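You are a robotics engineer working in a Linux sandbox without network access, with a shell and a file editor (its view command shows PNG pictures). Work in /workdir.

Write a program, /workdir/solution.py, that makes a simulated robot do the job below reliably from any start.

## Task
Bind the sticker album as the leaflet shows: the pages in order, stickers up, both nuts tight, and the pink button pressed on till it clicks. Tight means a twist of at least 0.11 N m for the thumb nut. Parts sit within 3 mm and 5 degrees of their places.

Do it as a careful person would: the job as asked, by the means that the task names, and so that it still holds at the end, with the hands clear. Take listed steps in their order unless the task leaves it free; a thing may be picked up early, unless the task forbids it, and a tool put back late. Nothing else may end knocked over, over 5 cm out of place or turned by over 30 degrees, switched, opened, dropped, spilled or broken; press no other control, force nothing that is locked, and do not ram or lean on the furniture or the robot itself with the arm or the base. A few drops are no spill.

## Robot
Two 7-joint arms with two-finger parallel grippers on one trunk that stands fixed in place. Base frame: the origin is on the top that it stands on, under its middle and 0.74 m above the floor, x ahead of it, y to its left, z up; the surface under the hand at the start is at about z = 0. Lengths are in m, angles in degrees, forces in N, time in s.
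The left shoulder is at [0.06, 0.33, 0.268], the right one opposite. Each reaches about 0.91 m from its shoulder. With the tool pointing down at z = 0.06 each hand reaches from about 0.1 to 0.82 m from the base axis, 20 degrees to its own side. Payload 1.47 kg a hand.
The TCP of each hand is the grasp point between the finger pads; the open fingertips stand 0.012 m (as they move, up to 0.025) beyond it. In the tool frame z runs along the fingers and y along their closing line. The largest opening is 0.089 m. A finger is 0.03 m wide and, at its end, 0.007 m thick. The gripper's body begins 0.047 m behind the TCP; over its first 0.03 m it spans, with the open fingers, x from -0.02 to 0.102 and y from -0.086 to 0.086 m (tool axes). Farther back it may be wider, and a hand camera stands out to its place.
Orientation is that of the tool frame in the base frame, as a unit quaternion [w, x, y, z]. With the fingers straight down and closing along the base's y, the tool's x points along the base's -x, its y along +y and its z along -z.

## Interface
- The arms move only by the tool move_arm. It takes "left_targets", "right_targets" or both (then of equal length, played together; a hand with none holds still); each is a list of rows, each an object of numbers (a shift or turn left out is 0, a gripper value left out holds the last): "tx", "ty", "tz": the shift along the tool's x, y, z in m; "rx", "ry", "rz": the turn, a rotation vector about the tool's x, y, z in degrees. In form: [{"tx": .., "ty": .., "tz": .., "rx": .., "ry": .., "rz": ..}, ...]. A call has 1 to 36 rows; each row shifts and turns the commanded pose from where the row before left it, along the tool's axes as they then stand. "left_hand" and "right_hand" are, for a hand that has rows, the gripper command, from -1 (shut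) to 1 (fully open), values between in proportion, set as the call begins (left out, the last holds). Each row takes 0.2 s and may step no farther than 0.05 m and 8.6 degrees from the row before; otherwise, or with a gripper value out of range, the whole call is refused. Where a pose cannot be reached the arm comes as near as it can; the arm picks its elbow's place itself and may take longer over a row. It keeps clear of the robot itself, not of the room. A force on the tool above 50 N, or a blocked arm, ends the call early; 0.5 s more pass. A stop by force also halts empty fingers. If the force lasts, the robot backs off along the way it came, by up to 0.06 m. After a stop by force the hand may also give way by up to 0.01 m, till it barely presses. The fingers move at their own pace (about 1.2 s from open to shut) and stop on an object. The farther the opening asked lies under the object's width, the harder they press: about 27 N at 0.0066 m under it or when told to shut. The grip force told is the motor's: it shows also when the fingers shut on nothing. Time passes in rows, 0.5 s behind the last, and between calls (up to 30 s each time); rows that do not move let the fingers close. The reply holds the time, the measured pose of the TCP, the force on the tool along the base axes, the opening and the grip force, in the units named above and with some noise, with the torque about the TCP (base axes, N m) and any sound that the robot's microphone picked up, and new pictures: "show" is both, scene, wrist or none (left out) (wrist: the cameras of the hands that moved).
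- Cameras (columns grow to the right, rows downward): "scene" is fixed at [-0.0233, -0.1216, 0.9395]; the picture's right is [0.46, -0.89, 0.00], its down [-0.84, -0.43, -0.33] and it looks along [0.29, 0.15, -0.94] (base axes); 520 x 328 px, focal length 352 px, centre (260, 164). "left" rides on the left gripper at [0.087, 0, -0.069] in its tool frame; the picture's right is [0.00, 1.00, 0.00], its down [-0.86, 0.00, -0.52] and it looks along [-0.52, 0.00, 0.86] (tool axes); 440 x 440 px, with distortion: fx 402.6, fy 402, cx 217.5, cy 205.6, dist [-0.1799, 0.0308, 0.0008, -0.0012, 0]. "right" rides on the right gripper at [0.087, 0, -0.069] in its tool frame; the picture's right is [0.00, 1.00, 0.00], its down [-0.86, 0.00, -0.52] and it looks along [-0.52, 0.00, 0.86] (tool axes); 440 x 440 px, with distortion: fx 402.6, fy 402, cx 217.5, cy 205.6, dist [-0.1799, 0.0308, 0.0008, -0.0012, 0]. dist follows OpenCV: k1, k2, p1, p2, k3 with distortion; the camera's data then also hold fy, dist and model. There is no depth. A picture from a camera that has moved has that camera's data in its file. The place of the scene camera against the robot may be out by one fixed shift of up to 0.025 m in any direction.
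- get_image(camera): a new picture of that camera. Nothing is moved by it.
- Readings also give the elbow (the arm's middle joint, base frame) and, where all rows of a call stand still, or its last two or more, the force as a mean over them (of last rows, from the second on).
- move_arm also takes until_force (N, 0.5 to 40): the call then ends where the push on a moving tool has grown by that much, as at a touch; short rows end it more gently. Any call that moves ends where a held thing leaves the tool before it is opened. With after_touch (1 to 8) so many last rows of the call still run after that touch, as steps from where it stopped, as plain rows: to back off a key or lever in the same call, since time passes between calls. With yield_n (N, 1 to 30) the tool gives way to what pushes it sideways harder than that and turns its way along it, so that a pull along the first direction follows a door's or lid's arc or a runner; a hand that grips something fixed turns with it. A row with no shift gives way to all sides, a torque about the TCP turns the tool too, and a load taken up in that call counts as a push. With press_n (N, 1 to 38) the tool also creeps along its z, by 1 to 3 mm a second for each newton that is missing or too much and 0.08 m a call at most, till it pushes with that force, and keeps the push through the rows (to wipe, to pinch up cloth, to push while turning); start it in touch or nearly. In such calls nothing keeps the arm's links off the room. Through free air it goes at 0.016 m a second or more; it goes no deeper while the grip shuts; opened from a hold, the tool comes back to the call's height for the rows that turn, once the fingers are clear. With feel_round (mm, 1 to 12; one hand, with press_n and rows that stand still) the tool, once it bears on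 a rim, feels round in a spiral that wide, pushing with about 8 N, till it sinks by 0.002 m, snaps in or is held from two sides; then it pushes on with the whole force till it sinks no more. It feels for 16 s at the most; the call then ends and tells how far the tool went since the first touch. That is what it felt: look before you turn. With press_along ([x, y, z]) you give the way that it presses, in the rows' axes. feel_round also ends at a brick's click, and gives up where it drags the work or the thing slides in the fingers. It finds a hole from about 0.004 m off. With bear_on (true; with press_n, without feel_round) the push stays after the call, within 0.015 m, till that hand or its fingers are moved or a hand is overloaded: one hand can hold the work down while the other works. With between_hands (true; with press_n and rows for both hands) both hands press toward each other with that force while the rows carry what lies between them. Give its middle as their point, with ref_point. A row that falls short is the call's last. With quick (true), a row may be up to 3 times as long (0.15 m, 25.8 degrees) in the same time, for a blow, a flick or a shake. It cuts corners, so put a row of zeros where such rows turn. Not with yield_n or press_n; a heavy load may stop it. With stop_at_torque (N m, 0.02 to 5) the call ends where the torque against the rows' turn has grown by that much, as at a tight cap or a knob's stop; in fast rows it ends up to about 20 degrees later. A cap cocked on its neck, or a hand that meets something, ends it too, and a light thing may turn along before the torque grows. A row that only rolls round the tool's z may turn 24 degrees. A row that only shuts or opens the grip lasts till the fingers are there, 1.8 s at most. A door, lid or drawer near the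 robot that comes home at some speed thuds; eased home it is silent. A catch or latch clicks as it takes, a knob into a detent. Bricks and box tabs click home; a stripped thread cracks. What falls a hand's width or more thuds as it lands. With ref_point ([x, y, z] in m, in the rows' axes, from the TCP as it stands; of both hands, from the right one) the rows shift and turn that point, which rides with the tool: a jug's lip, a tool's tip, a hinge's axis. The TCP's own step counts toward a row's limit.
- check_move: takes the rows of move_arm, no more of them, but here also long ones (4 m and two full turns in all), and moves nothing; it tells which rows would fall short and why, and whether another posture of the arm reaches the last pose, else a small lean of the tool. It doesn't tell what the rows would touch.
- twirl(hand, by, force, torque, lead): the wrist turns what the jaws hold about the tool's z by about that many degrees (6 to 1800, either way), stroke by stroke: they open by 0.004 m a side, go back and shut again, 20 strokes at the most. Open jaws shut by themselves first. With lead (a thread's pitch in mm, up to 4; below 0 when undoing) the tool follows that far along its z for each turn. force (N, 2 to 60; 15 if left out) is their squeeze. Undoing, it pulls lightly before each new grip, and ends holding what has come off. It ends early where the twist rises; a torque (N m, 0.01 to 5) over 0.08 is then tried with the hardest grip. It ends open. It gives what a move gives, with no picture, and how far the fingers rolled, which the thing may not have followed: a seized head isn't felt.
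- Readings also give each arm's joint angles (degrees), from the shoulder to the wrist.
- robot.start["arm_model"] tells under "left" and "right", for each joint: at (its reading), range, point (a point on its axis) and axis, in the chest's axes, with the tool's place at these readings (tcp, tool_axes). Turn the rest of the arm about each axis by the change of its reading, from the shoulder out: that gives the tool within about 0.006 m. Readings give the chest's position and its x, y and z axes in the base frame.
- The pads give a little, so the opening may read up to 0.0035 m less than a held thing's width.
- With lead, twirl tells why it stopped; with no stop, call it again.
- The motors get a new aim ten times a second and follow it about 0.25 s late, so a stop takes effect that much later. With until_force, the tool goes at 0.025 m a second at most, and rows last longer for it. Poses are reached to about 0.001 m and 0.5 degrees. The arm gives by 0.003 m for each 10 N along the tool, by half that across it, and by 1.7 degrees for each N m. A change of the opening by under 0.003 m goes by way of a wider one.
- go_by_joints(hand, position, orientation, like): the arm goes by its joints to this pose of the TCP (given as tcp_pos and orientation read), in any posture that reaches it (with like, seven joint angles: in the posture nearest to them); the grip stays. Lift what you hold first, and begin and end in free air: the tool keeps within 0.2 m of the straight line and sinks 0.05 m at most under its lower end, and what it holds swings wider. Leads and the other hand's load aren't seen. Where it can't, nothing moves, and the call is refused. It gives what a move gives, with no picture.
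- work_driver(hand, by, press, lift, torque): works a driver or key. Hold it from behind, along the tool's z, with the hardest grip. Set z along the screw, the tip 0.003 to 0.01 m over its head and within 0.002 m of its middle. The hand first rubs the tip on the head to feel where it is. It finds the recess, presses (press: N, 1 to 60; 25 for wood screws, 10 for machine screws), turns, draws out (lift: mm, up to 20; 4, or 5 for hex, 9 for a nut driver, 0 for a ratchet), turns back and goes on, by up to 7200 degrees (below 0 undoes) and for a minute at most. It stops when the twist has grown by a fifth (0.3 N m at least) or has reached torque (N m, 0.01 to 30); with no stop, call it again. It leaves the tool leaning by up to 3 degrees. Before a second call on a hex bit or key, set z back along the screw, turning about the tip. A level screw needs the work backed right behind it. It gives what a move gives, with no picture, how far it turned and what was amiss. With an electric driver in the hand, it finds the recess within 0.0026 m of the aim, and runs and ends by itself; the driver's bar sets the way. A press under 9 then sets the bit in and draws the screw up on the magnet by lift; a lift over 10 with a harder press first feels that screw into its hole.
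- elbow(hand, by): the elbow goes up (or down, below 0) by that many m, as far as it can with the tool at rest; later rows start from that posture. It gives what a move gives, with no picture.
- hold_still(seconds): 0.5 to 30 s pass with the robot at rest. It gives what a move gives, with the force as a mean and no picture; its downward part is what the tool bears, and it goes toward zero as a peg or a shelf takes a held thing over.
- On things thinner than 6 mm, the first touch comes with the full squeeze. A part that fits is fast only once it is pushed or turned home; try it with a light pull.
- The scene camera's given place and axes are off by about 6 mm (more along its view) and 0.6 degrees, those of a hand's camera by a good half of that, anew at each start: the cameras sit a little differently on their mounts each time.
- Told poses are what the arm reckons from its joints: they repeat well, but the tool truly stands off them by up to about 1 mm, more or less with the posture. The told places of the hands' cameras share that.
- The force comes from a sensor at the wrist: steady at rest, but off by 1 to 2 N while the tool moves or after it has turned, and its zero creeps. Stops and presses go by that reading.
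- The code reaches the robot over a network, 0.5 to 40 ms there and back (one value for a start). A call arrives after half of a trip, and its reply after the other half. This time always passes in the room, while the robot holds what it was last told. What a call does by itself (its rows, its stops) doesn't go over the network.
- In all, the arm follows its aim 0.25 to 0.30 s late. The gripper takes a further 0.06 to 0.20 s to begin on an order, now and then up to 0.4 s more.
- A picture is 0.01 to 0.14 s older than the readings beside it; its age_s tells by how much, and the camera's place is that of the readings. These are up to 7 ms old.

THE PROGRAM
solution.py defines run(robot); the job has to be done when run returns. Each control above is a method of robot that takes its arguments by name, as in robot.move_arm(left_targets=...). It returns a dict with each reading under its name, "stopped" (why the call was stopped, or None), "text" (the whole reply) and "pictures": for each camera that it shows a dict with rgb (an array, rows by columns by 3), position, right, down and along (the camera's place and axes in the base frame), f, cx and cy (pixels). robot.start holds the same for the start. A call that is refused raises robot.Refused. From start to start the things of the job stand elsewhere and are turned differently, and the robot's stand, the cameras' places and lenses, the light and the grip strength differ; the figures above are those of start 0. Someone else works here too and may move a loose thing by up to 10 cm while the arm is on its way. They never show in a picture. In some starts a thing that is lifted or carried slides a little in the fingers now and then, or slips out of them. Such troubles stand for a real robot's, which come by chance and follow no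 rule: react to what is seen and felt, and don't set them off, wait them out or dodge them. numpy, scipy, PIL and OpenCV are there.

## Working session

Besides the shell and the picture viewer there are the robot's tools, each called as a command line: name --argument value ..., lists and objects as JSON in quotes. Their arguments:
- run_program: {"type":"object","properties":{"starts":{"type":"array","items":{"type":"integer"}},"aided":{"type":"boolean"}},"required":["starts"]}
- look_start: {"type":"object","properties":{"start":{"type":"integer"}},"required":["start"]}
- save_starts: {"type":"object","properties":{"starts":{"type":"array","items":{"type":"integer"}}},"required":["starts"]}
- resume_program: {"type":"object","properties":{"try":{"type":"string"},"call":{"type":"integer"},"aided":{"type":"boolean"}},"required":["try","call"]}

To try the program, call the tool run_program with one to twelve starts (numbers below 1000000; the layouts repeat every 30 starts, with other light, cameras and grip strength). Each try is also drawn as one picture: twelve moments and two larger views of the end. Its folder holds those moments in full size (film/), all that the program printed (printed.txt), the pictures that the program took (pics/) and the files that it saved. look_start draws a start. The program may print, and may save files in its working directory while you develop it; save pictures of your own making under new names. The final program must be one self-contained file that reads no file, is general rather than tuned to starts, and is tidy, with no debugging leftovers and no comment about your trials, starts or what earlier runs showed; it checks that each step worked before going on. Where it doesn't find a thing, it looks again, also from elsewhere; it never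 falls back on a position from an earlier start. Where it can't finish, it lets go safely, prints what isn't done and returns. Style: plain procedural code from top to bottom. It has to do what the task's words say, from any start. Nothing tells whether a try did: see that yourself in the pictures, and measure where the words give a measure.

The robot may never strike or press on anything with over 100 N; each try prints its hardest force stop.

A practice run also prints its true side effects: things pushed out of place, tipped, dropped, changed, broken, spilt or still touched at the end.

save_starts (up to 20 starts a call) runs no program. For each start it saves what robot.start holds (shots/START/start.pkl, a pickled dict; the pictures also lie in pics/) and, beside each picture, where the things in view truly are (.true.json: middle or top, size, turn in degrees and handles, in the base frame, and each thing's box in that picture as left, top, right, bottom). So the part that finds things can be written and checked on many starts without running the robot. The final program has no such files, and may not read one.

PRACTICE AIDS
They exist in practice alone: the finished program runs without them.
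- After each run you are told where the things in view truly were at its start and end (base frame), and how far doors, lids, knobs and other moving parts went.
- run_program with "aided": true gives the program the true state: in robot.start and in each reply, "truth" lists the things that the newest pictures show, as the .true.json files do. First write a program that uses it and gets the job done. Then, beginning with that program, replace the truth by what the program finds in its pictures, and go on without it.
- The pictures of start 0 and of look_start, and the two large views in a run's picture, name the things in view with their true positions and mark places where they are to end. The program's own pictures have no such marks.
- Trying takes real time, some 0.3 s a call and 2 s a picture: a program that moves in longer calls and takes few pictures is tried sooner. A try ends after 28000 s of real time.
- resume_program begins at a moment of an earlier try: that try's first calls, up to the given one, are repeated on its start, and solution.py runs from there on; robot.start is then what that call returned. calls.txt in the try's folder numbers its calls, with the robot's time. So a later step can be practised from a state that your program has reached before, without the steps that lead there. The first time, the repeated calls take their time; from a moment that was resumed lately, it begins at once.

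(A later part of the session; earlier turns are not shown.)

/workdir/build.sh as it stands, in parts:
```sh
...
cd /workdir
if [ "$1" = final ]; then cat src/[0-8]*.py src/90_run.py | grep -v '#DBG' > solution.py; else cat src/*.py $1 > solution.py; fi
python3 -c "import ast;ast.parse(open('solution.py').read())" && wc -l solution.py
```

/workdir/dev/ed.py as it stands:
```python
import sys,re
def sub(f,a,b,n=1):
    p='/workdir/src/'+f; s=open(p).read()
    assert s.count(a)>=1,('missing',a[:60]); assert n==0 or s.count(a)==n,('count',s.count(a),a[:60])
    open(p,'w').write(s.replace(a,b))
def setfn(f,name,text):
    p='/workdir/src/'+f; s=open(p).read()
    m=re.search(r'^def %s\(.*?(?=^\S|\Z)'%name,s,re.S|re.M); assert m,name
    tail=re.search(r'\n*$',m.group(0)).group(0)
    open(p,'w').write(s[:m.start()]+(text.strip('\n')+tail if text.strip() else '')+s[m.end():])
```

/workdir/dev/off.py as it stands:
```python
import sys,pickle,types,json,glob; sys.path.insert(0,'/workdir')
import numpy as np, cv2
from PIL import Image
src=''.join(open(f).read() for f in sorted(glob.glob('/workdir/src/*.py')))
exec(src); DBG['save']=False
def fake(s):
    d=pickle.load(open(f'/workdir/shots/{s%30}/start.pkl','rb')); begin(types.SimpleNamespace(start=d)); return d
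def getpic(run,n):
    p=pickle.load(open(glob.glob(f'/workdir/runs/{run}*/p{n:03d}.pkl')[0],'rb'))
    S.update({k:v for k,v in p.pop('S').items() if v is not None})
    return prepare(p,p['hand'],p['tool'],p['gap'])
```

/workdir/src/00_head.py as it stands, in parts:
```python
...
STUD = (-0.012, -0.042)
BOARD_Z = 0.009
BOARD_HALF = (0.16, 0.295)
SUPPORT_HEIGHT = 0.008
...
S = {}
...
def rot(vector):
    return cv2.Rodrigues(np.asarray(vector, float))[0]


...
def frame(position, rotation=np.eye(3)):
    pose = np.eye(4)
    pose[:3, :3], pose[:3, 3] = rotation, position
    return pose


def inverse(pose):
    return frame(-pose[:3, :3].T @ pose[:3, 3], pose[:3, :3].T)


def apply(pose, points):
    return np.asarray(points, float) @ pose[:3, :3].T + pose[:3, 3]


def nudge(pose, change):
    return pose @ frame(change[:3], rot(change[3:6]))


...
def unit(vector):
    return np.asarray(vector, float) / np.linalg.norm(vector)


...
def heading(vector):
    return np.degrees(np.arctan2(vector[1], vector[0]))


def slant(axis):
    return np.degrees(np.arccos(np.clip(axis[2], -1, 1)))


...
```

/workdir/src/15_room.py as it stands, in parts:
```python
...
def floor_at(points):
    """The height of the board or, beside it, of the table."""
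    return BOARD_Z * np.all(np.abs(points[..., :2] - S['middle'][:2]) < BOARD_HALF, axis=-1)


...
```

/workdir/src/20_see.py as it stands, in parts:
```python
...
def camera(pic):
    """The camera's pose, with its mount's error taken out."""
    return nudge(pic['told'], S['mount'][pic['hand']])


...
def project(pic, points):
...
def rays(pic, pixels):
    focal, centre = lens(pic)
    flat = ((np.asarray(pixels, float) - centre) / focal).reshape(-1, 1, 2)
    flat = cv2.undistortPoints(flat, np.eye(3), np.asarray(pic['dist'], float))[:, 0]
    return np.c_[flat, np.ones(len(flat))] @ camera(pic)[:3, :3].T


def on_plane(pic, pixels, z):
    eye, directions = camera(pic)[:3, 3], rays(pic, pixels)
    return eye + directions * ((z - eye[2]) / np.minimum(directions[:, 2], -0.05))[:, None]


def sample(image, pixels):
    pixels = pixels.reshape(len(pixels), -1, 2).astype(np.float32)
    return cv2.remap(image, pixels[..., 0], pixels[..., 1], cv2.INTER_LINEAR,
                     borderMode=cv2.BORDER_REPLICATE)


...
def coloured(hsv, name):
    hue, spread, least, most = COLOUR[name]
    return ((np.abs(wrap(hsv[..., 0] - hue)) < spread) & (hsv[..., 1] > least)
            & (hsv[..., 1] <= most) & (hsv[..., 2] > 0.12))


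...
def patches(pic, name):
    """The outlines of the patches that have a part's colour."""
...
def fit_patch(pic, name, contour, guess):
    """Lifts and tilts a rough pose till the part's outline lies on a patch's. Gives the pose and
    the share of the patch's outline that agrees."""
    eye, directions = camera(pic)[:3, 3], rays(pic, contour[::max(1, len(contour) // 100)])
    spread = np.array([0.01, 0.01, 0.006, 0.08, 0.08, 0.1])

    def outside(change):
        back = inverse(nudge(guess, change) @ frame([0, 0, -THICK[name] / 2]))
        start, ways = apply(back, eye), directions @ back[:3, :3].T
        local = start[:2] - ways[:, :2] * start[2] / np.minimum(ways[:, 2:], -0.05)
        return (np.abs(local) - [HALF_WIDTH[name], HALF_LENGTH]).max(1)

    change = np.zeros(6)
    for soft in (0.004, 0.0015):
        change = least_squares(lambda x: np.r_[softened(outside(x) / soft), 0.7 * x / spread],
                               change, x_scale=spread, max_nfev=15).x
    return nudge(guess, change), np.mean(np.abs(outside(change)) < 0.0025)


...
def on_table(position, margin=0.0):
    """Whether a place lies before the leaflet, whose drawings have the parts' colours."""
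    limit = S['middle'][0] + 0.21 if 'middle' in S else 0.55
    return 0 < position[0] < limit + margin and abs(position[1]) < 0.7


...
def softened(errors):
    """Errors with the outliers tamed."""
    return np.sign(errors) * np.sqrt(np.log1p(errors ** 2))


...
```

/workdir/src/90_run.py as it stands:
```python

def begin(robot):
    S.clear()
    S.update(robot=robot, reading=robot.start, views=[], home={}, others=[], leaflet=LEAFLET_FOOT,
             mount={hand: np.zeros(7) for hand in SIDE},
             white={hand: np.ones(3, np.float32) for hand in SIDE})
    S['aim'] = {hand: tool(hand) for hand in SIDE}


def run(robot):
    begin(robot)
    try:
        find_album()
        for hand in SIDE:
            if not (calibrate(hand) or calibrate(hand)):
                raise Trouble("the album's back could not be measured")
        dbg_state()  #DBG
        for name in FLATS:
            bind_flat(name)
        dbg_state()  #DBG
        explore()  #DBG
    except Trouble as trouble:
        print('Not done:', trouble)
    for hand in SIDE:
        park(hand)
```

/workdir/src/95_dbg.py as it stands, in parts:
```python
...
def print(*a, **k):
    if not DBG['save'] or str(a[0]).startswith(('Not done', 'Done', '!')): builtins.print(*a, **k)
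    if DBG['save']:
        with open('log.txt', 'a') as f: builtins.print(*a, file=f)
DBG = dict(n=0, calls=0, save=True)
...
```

View /workdir/out/a.png

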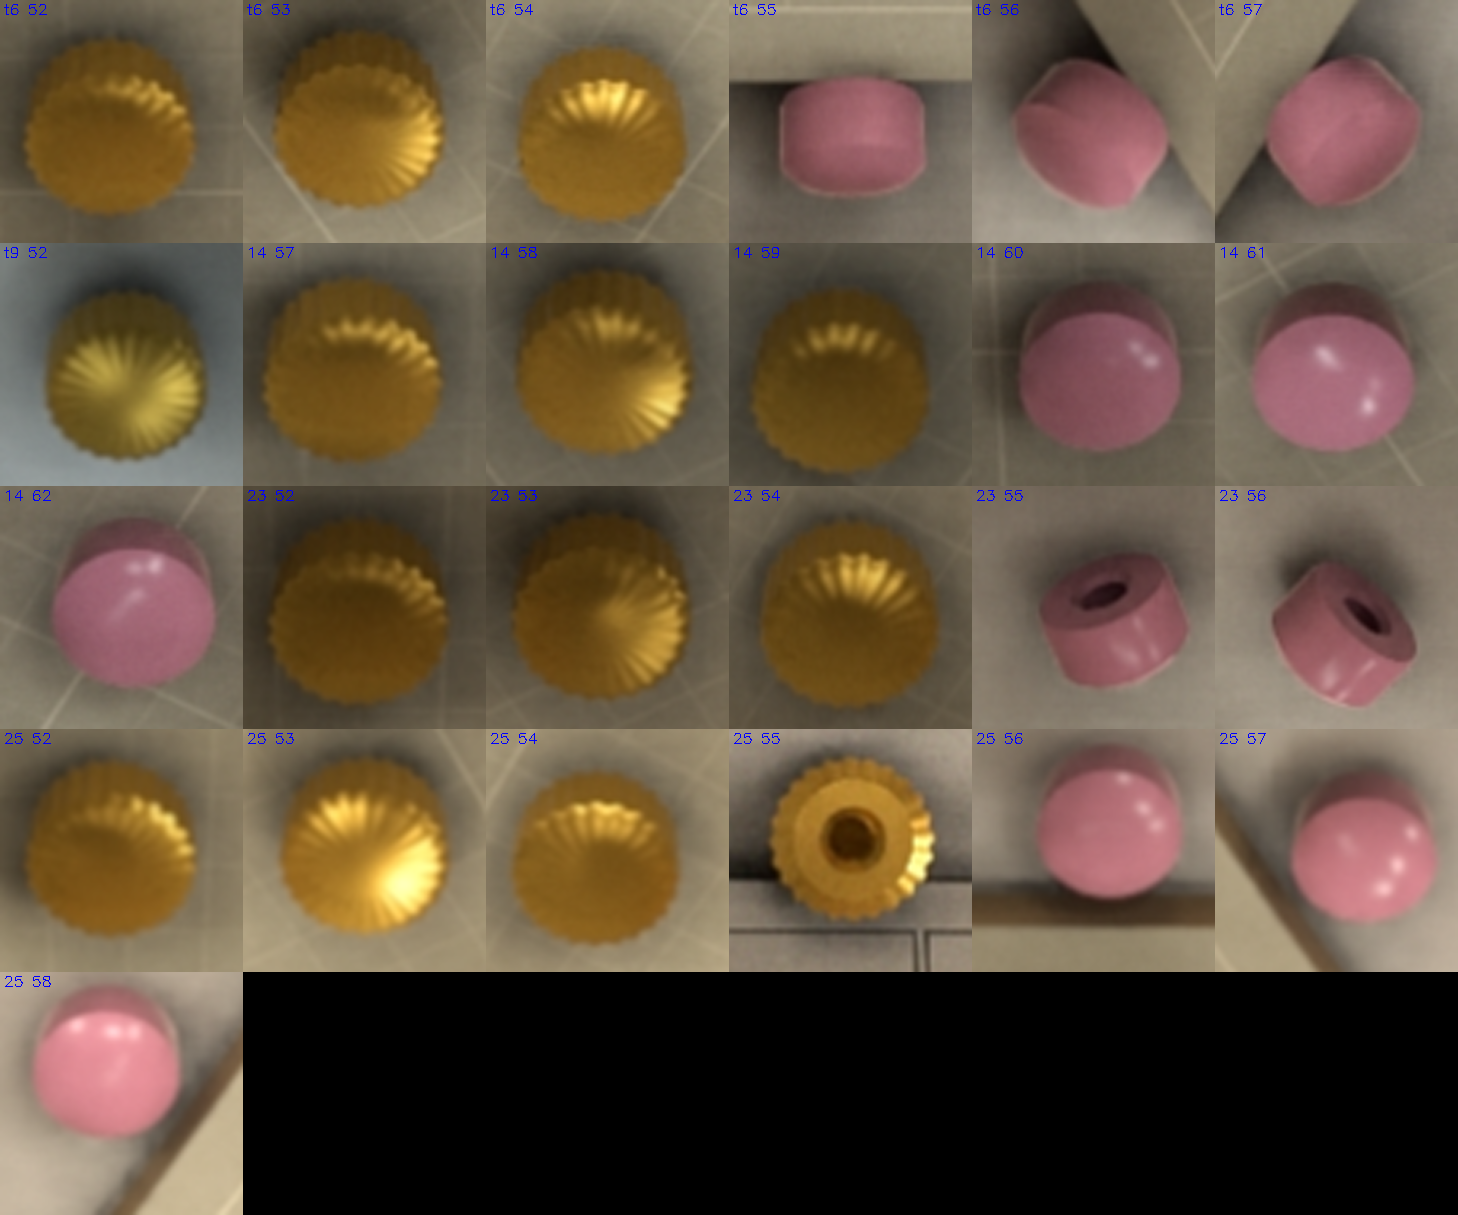

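```bash
cd /workdir && cat > src/40_small.py <<'EOF'


# ---------------------------------------------------------------- seeing nuts and button

def round_patches(pic, name, z):
    """The patches that could be a nut or the button at about this height, with their places."""
    found = []
    for contour in patches(pic, name):
        (u, v), radius = cv2.minEnclosingCircle(contour)
        place = on_plane(pic, [[u, v]], z)[0]
        size = 2 * radius * apply(inverse(camera(pic)), place)[2] / pic['f']
        fill = cv2.contourArea(cv2.convexHull(contour)) / (np.pi * radius ** 2)
        if 0.015 < size < 0.034 and fill > 0.5:
            found.append((place, contour))
    return found


def spot_rounds(pic, name):
    """Rough places of the loose things in a picture that look like a nut or the button."""
    found, eye = [], camera(pic)[:3, 3]
    for place, _ in round_patches(pic, name, BOARD_Z + HEIGHT[name] / 2):
        if not floor_at(place):
            place = eye + (place - eye) * (eye[2] - HEIGHT[name] / 2) / (eye[2] - place[2])
        fixed = any(np.linalg.norm(np.cross(unit(place - eye), done - eye)) < 0.009
                    for done in S['fixed'])
        if on_table(place, 0.015) and not fixed:
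            found.append(place)
    return found


def round_frame(middle, axis):
    """A round part's frame: in its middle, z pointing from its bore to its cap."""
    turn = np.cross([0, 0, 1], unit(axis))
    return frame(middle, rot(unit(turn + [1e-9, 0, 0]) * np.radians(slant(unit(axis)))))


def ring(radius, z, count=24):
    angles = np.linspace(0, 2 * np.pi, count, endpoint=False)
    return np.c_[radius * np.cos(angles), radius * np.sin(angles), np.full(count, z)]


def extents(ways, basis):
    """How far a bundle of rays reaches to each side of the basis's last axis."""
    local = ways @ basis
    return (local[:, :2] / local[:, 2:] @ ring(1, 0)[:, :2].T).max(0)


def bore_evidence(pic, name, pose):
    """Above zero where the end that is in view looks as it should: dark in the middle for the
    bore's end, plain for the cap."""
    facing = pose[:3, 2] @ unit(camera(pic)[:3, 3] - pose[:3, 3])
    z = np.sign(facing) * HEIGHT[name] / 2
    middle, around = (sample(pic['hsv'], project(pic, apply(pose, ring(radius, z))))[:, 0, 2]
                      for radius in (0.0012, 0.0055))
    darkness = np.clip(0.72 - np.median(middle) / np.percentile(around, 25), -0.25, 0.25) * 4
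    return -darkness * np.sign(facing) * np.clip(2.5 * abs(facing) - 0.4, 0, 1)


def fit_round(pics, name, place):
    """The pose of a nut or the button from its silhouettes in pictures from several sides, or
    None."""
    views = []
    for pic in pics:
        near = [(np.linalg.norm(at - place), contour)
                for at, contour in round_patches(pic, name, place[2])]
        distance, contour = min(near, key=lambda item: item[0], default=(1, None))
        if distance < 0.025:
            ways = rays(pic, contour)
            basis = round_frame(place, ways.mean(0))[:3, :3]
            views.append((pic, camera(pic)[:3, 3], basis, extents(ways, basis)))
    if len(views) < 2:
        return None
    body = np.vstack([ring(radius, z - HEIGHT[name] / 2) for radius, z in PROFILE[name]])

    def pose_at(start, x):
        return nudge(start, np.r_[x[:5], 0])

    def misses(x, start):
        points = apply(pose_at(start, x), body)
        return np.concatenate([(extents(points - eye, basis) - seen) * np.linalg.norm(place - eye)
                               for _, eye, basis, seen in views]) + x[5]

    def penalised(x, start):
        return np.r_[softened(misses(x, start) / 0.0004), x[5] / 0.0002]

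    across = np.vstack([basis[:, :2].T for _, _, basis, _ in views])
    offsets = np.concatenate([eye @ basis[:, :2] for _, eye, basis, _ in views])
    middle = np.linalg.lstsq(across, offsets, rcond=None)[0]
    found = []
    for axis in np.vstack([[[0, 0, 1], [0, 0, -1]], ring(1, 0.6, 5), -ring(1, 0.6, 5)]):
        start = round_frame(middle, axis)
        best = least_squares(penalised, np.zeros(6), x_scale=[0.001] * 3 + [0.2, 0.2, 0.0003],
                             args=(start,), max_nfev=15, method='lm')
        pose = pose_at(start, best.x)
        evidence = sum(bore_evidence(pic, name, pose) for pic, *_ in views)
        found.append((best.cost - 4 * evidence, np.median(np.abs(misses(best.x, start))), pose))
    cost, error, pose = min(found, key=lambda item: item[0])
    print('ROUND', name, [p['n'] for p, *_ in views], (pose[:3, 3] * 1000).round(1), 'tilt %.0f to %.0f' % (slant(pose[:3, 2]), heading(pose[:3, 2])), 'err %.2f cost %.1f' % (error * 1000, cost), 'next', min([(round(c, 1), round(slant(p[:3, 2]))) for c, e, p in found if p[:3, 2] @ pose[:3, 2] < 0.9], default=None), [round(float(bore_evidence(p, name, pose)), 1) for p, *_ in views])  #DBG
    return pose if error < 0.0006 and np.linalg.norm(pose[:3, 3] - place) < 0.04 else None
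EOF
cat > /tmp/e.py <<'EOF'
exec(open('/workdir/dev/ed.py').read())
sub('00_head.py','BOARD_Z = 0.009\n','''# Radius and height of the rims that make up a round part, from its bore's end on.
PROFILE = {'nut': ((0.0069, 0), (0.0095, 0.0025), (0.0095, 0.0112), (0.005, 0.0128)),
           'button': ((0.009, 0), (0.009, 0.0105), (0.004, 0.0118))}
HEIGHT = {'nut': 0.013, 'button': 0.012}
DIAMETER = {'nut': 0.019, 'button': 0.018}
BOARD_Z = 0.009
''')
sub('90_run.py',"others=[],","others=[], fixed=[],")
sub('40_small.py',"max_nfev=15, method='lm'","max_nfev=15")
EOF
python3 /tmp/e.py
cat > dev/r1.py <<'EOF'
exec(open('/workdir/dev/off.py').read())
import re,time
fake(0); G={}
for run in ('010_start8','012_start6','012_start14','012_start23','012_start25'):
    for l in open(glob.glob(f'runs/{run}*/log.txt')[0]):
        m=re.match(r'CLOSE (\d+) (\w+) \[(.*)\]',l)
        if m: G.setdefault((run,m[2],m[3]),[]).append(int(m[1]))
R=[]
for (run,name,p),ns in G.items():
    pics=[getpic(run,n) for n in ns]; t=time.time()
    print(run,end=' '); pose=fit_round(pics,name,np.array(p.split(),float)/1000); R.append((run,name,ns,pose))
print(time.time()-t)
ims=[]
for run,name,ns,pose in R:
    if pose is None: continue
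    for n in ns[:2]:
        pic=getpic(run,n); u,v=project(pic,pose[None,:3,3])[0]
        im=cv2.resize(cv2.getRectSubPix(pic['rgb'],(76,76),(float(u),float(v))),None,fx=3,fy=3,interpolation=cv2.INTER_CUBIC)
        mk=cv2.resize(cv2.getRectSubPix(coloured(pic['hsv'],name).astype(np.uint8)*255,(76,76),(float(u),float(v))),None,fx=3,fy=3)
        cv2.drawContours(im,cv2.findContours((mk>127).astype(np.uint8),0,1)[0],-1,(0,0,255),1)
        for r,z in PROFILE[name]:
            q=(project(pic,apply(pose,ring(r,z-HEIGHT[name]/2,40)))-[u,v]+38)*3
            for a in q: cv2.circle(im,(int(a[0]),int(a[1])),1,(0,255,0),-1)
        ims.append(im)
while len(ims)%6: ims.append(ims[0]*0)
Image.fromarray(np.vstack([np.hstack(ims[i:i+6]) for i in range(0,len(ims),6)])).save('out/a.png')
EOF
python3 dev/r1.py
```

```text
010_start8 ROUND nut [46, 47, 48] [565.7 273.1   7.1] tilt 178 to -118 err 0.13 cost 0.3 next (np.float64(4.0), 53) [1.0, 1.0, 1.0]
010_start8 ROUND nut [49, 50, 51] [428.2 208.5  17.8] tilt 1 to 56 err 0.13 cost -2.6 next (np.float64(0.9), 55) [1.0, 1.0, 1.0]
010_start8 ROUND button [52, 53, 54] [348.4  -4.7  14.8] tilt 6 to -32 err 0.22 cost 6.9 next (np.float64(16.1), 50) [1.0, 1.0, 1.0]
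012_start6 ROUND nut [52, 53, 54] [407.  -38.4  17.1] tilt 0 to 104 err 0.06 cost -8.0 next (np.float64(-1.3), 55) [1.0, 1.0, 1.0]
012_start6 ROUND button [55, 56, 57] [490.2 -35.9   9.6] tilt 43 to 2 err 0.23 cost 10.0 next (np.float64(18.3), 30) [0.2, 0.7, 0.7]
012_start14 ROUND nut [57, 58, 59] [499.6  10.6  17.7] tilt 0 to 34 err 0.06 cost -9.3 next (np.float64(-0.8), 54) [1.0, 1.0, 1.0]
012_start14 ROUND button [60, 61, 62] [422.  206.8  16. ] tilt 1 to 166 err 0.25 cost 7.5 next (np.float64(13.5), 40) [1.0, 1.0, 1.0]
012_start23 ROUND nut [52, 53, 54] [343.4 -64.7  16.2] tilt 1 to -66 err 0.09 cost -9.0 next (np.float64(-2.7), 54) [1.0, 1.0, 1.0]
012_start23 ROUND button [55, 56] [ 178.5 -166.3    9.1] tilt 26 to -151 err 0.28 cost 8.7 next (np.float64(12.0), 48) [1.0, 1.0]
012_start25 ROUND nut [52, 53, 54] [285.2 193.9  16.9] tilt 1 to -70 err 0.09 cost -6.9 next (np.float64(-1.0), 54) [1.0, 1.0, 1.0]
012_start25 012_start25 ROUND button [56, 57, 58] [199.2 160.    6.2] tilt 8 to -17 err 0.19 cost 6.7 next (np.float64(13.2), 57) [1.0, 1.0, 1.0]
0.21755123138427734
```

View /workdir/out/a.png

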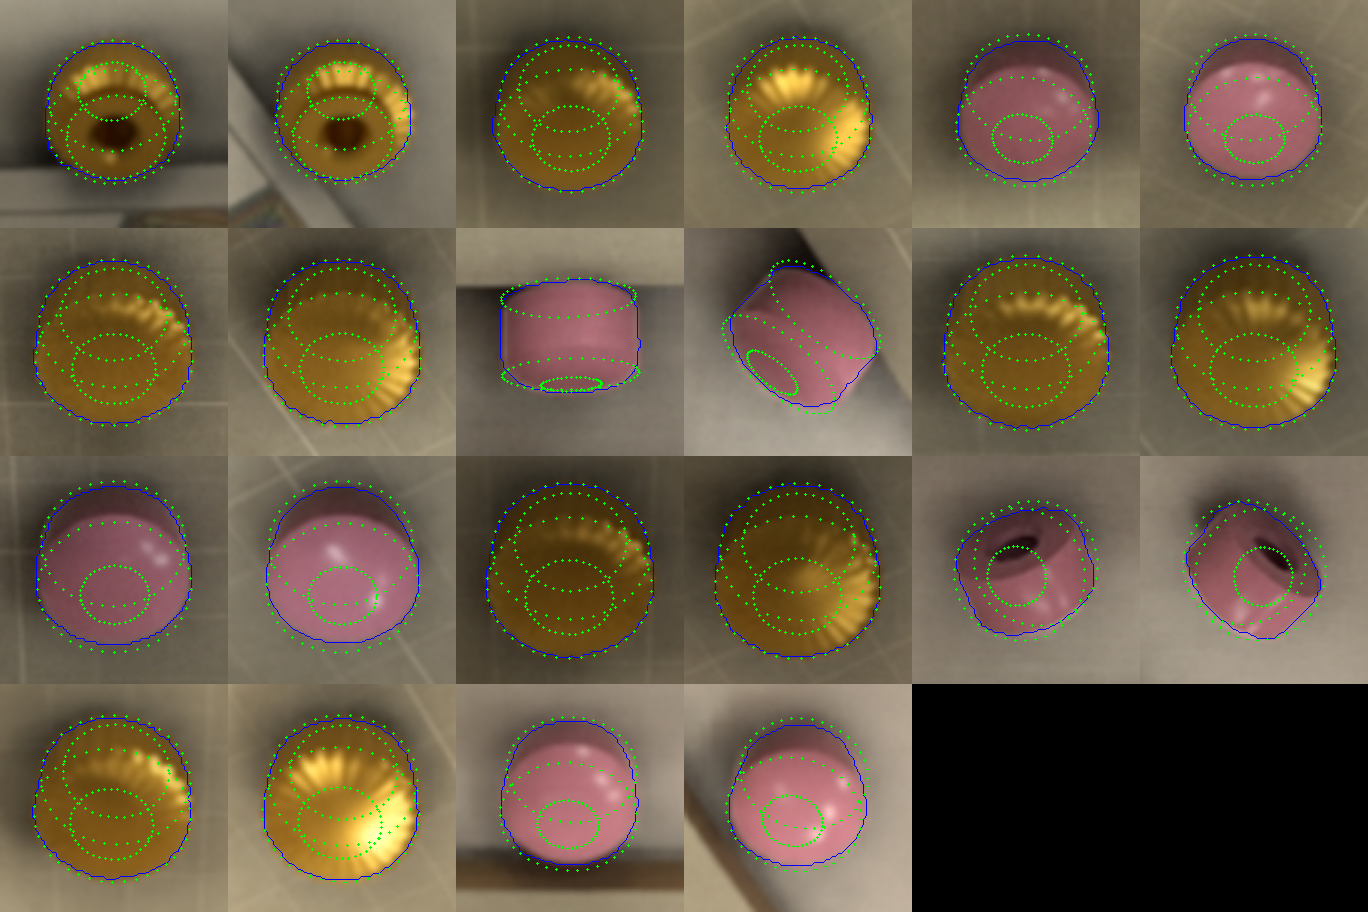

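```bash
cd /workdir && cat > /tmp/p.py <<'EOF'
exec(open('/workdir/dev/off.py').read())
fake(0)
D={'nut':[('010_start8',(46,47,48),(565.7,273.1,6.5),(0,0,-1),1),('010_start8',(49,50,51),(428,208.5,15.5),(0,0,1),1),('012_start6',(52,53,54),(407,-38.4,15.5),(0,0,1),1),('012_start14',(57,58,59),(499.6,10.6,15.5),(0,0,1),1),('012_start23',(52,53,54),(343,-64.7,15.5),(0,0,1),1),('012_start25',(52,53,54),(285,194,15.5),(0,0,1),1),('012_start25',(55,),(553,166,10),(0.48,0,-0.87),0)],
'button':[('010_start8',(52,53,54),(348,-4.7,15),(0,0,1),1),('012_start6',(55,56,57),(490,-36,10),(0.64,0,0.77),0),('012_start14',(60,61,62),(422,207,15),(0,0,1),1),('012_start23',(55,56),(179,-166,9),(0.94,0.34,0),0),('012_start25',(56,57,58),(199,160,6),(0,0,1),1)]}
for name,p0 in (('nut',[6.9,9.5,2.5,9.5,11,6,12.5]),('button',[8.3,8.6,4,9,9,5,11.3])):
    sets=[]
    for run,ns,p,a,fixed in D[name]:
        place=np.array(p)/1000; views=[]
        for n in ns:
            pic=getpic(run,n)
            c=min(round_patches(pic,name,place[2]),key=lambda i:np.linalg.norm(i[0]-place))[1]
            ways=rays(pic,c); basis=round_frame(place,ways.mean(0))[:3,:3]; views.append((camera(pic)[:3,3],basis,extents(ways,basis)))
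        sets.append((round_frame(place,a),fixed,views))
    def f(x,show=False):
        q=x[:7]/1000; H=HEIGHT[name]; prof=[(q[0],0),(q[1],q[2]),(q[3],q[4]),(q[5],q[6]),(0.001,H)]
        body=np.vstack([ring(r,z-H/2) for r,z in prof]); out=[(x[:7]-p0)/1.0]
        for i,(st,fixed,views) in enumerate(sets):
            y=x[7+6*i:13+6*i]; pose=nudge(st,np.r_[y[:3]/1000,y[3:5]*(0 if fixed else 0.1),0]); pts=apply(pose,body)
            e=np.concatenate([(extents(pts-eye,b)-s)*np.linalg.norm(st[:3,3]-eye) for eye,b,s in views])*1000+y[5]
            out+=[softened(e/0.2),[(pose[2,3]-st[2,3])*1000/0.5,y[5]/0.1,y[3]*0.01,y[4]*0.01]]
            if show: print((pose[:3,3]*1000).round(1),round(slant(pose[:3,2])),round(heading(pose[:3,2])),'%.2f %.2f'%(np.median(abs(e)),y[5]))
        return np.concatenate(out)
    r=least_squares(f,np.r_[p0,np.zeros(6*len(sets))]); print(name,r.x[:7]); f(r.x,True)
EOF
python3 /tmp/p.py; sed -n 238,246p runs/012_start6/calls.txt | cut -c1-150
```

```text
nut [ 6.69  9.27  3.87  9.41 11.86  6.   12.5 ]
[565.7 273.1   8.2] 180 -90 0.16 -0.14
[428.3 208.6  16.6] 0 0 0.14 -0.09
[407.  -38.3  15.9] 0 0 0.08 0.01
[499.6  10.6  16.6] 0 0 0.05 0.06
[343.4 -64.7  15. ] 0 0 0.08 0.12
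[285.2 193.9  15.7] 0 0 0.08 -0.06
[552.4 164.9  10.1] 152 4 0.08 0.08
button [ 8.33  8.6   4.    9.17  8.4   6.28 11.16]
[348.3  -4.7  15.1] 0 0 0.07 0.07
[490.3 -35.9   9.9] 42 2 0.10 0.02
[422.1 206.8  16.1] 0 0 0.13 -0.00
[ 179.5 -166.     9.2] 88 16 0.11 -0.06
[198.9 160.1   6.4] 0 0 0.16 -0.01
238 326.5 s move_arm
239 327.4 s move_arm
240 328.6 s move_arm
241 329.9 s move_arm
242 330.7 s move_arm
243 331.5 s move_arm
244 332.5 s move_arm
245 334.0 s go_by_joints
246 334.8 s move_arm
```

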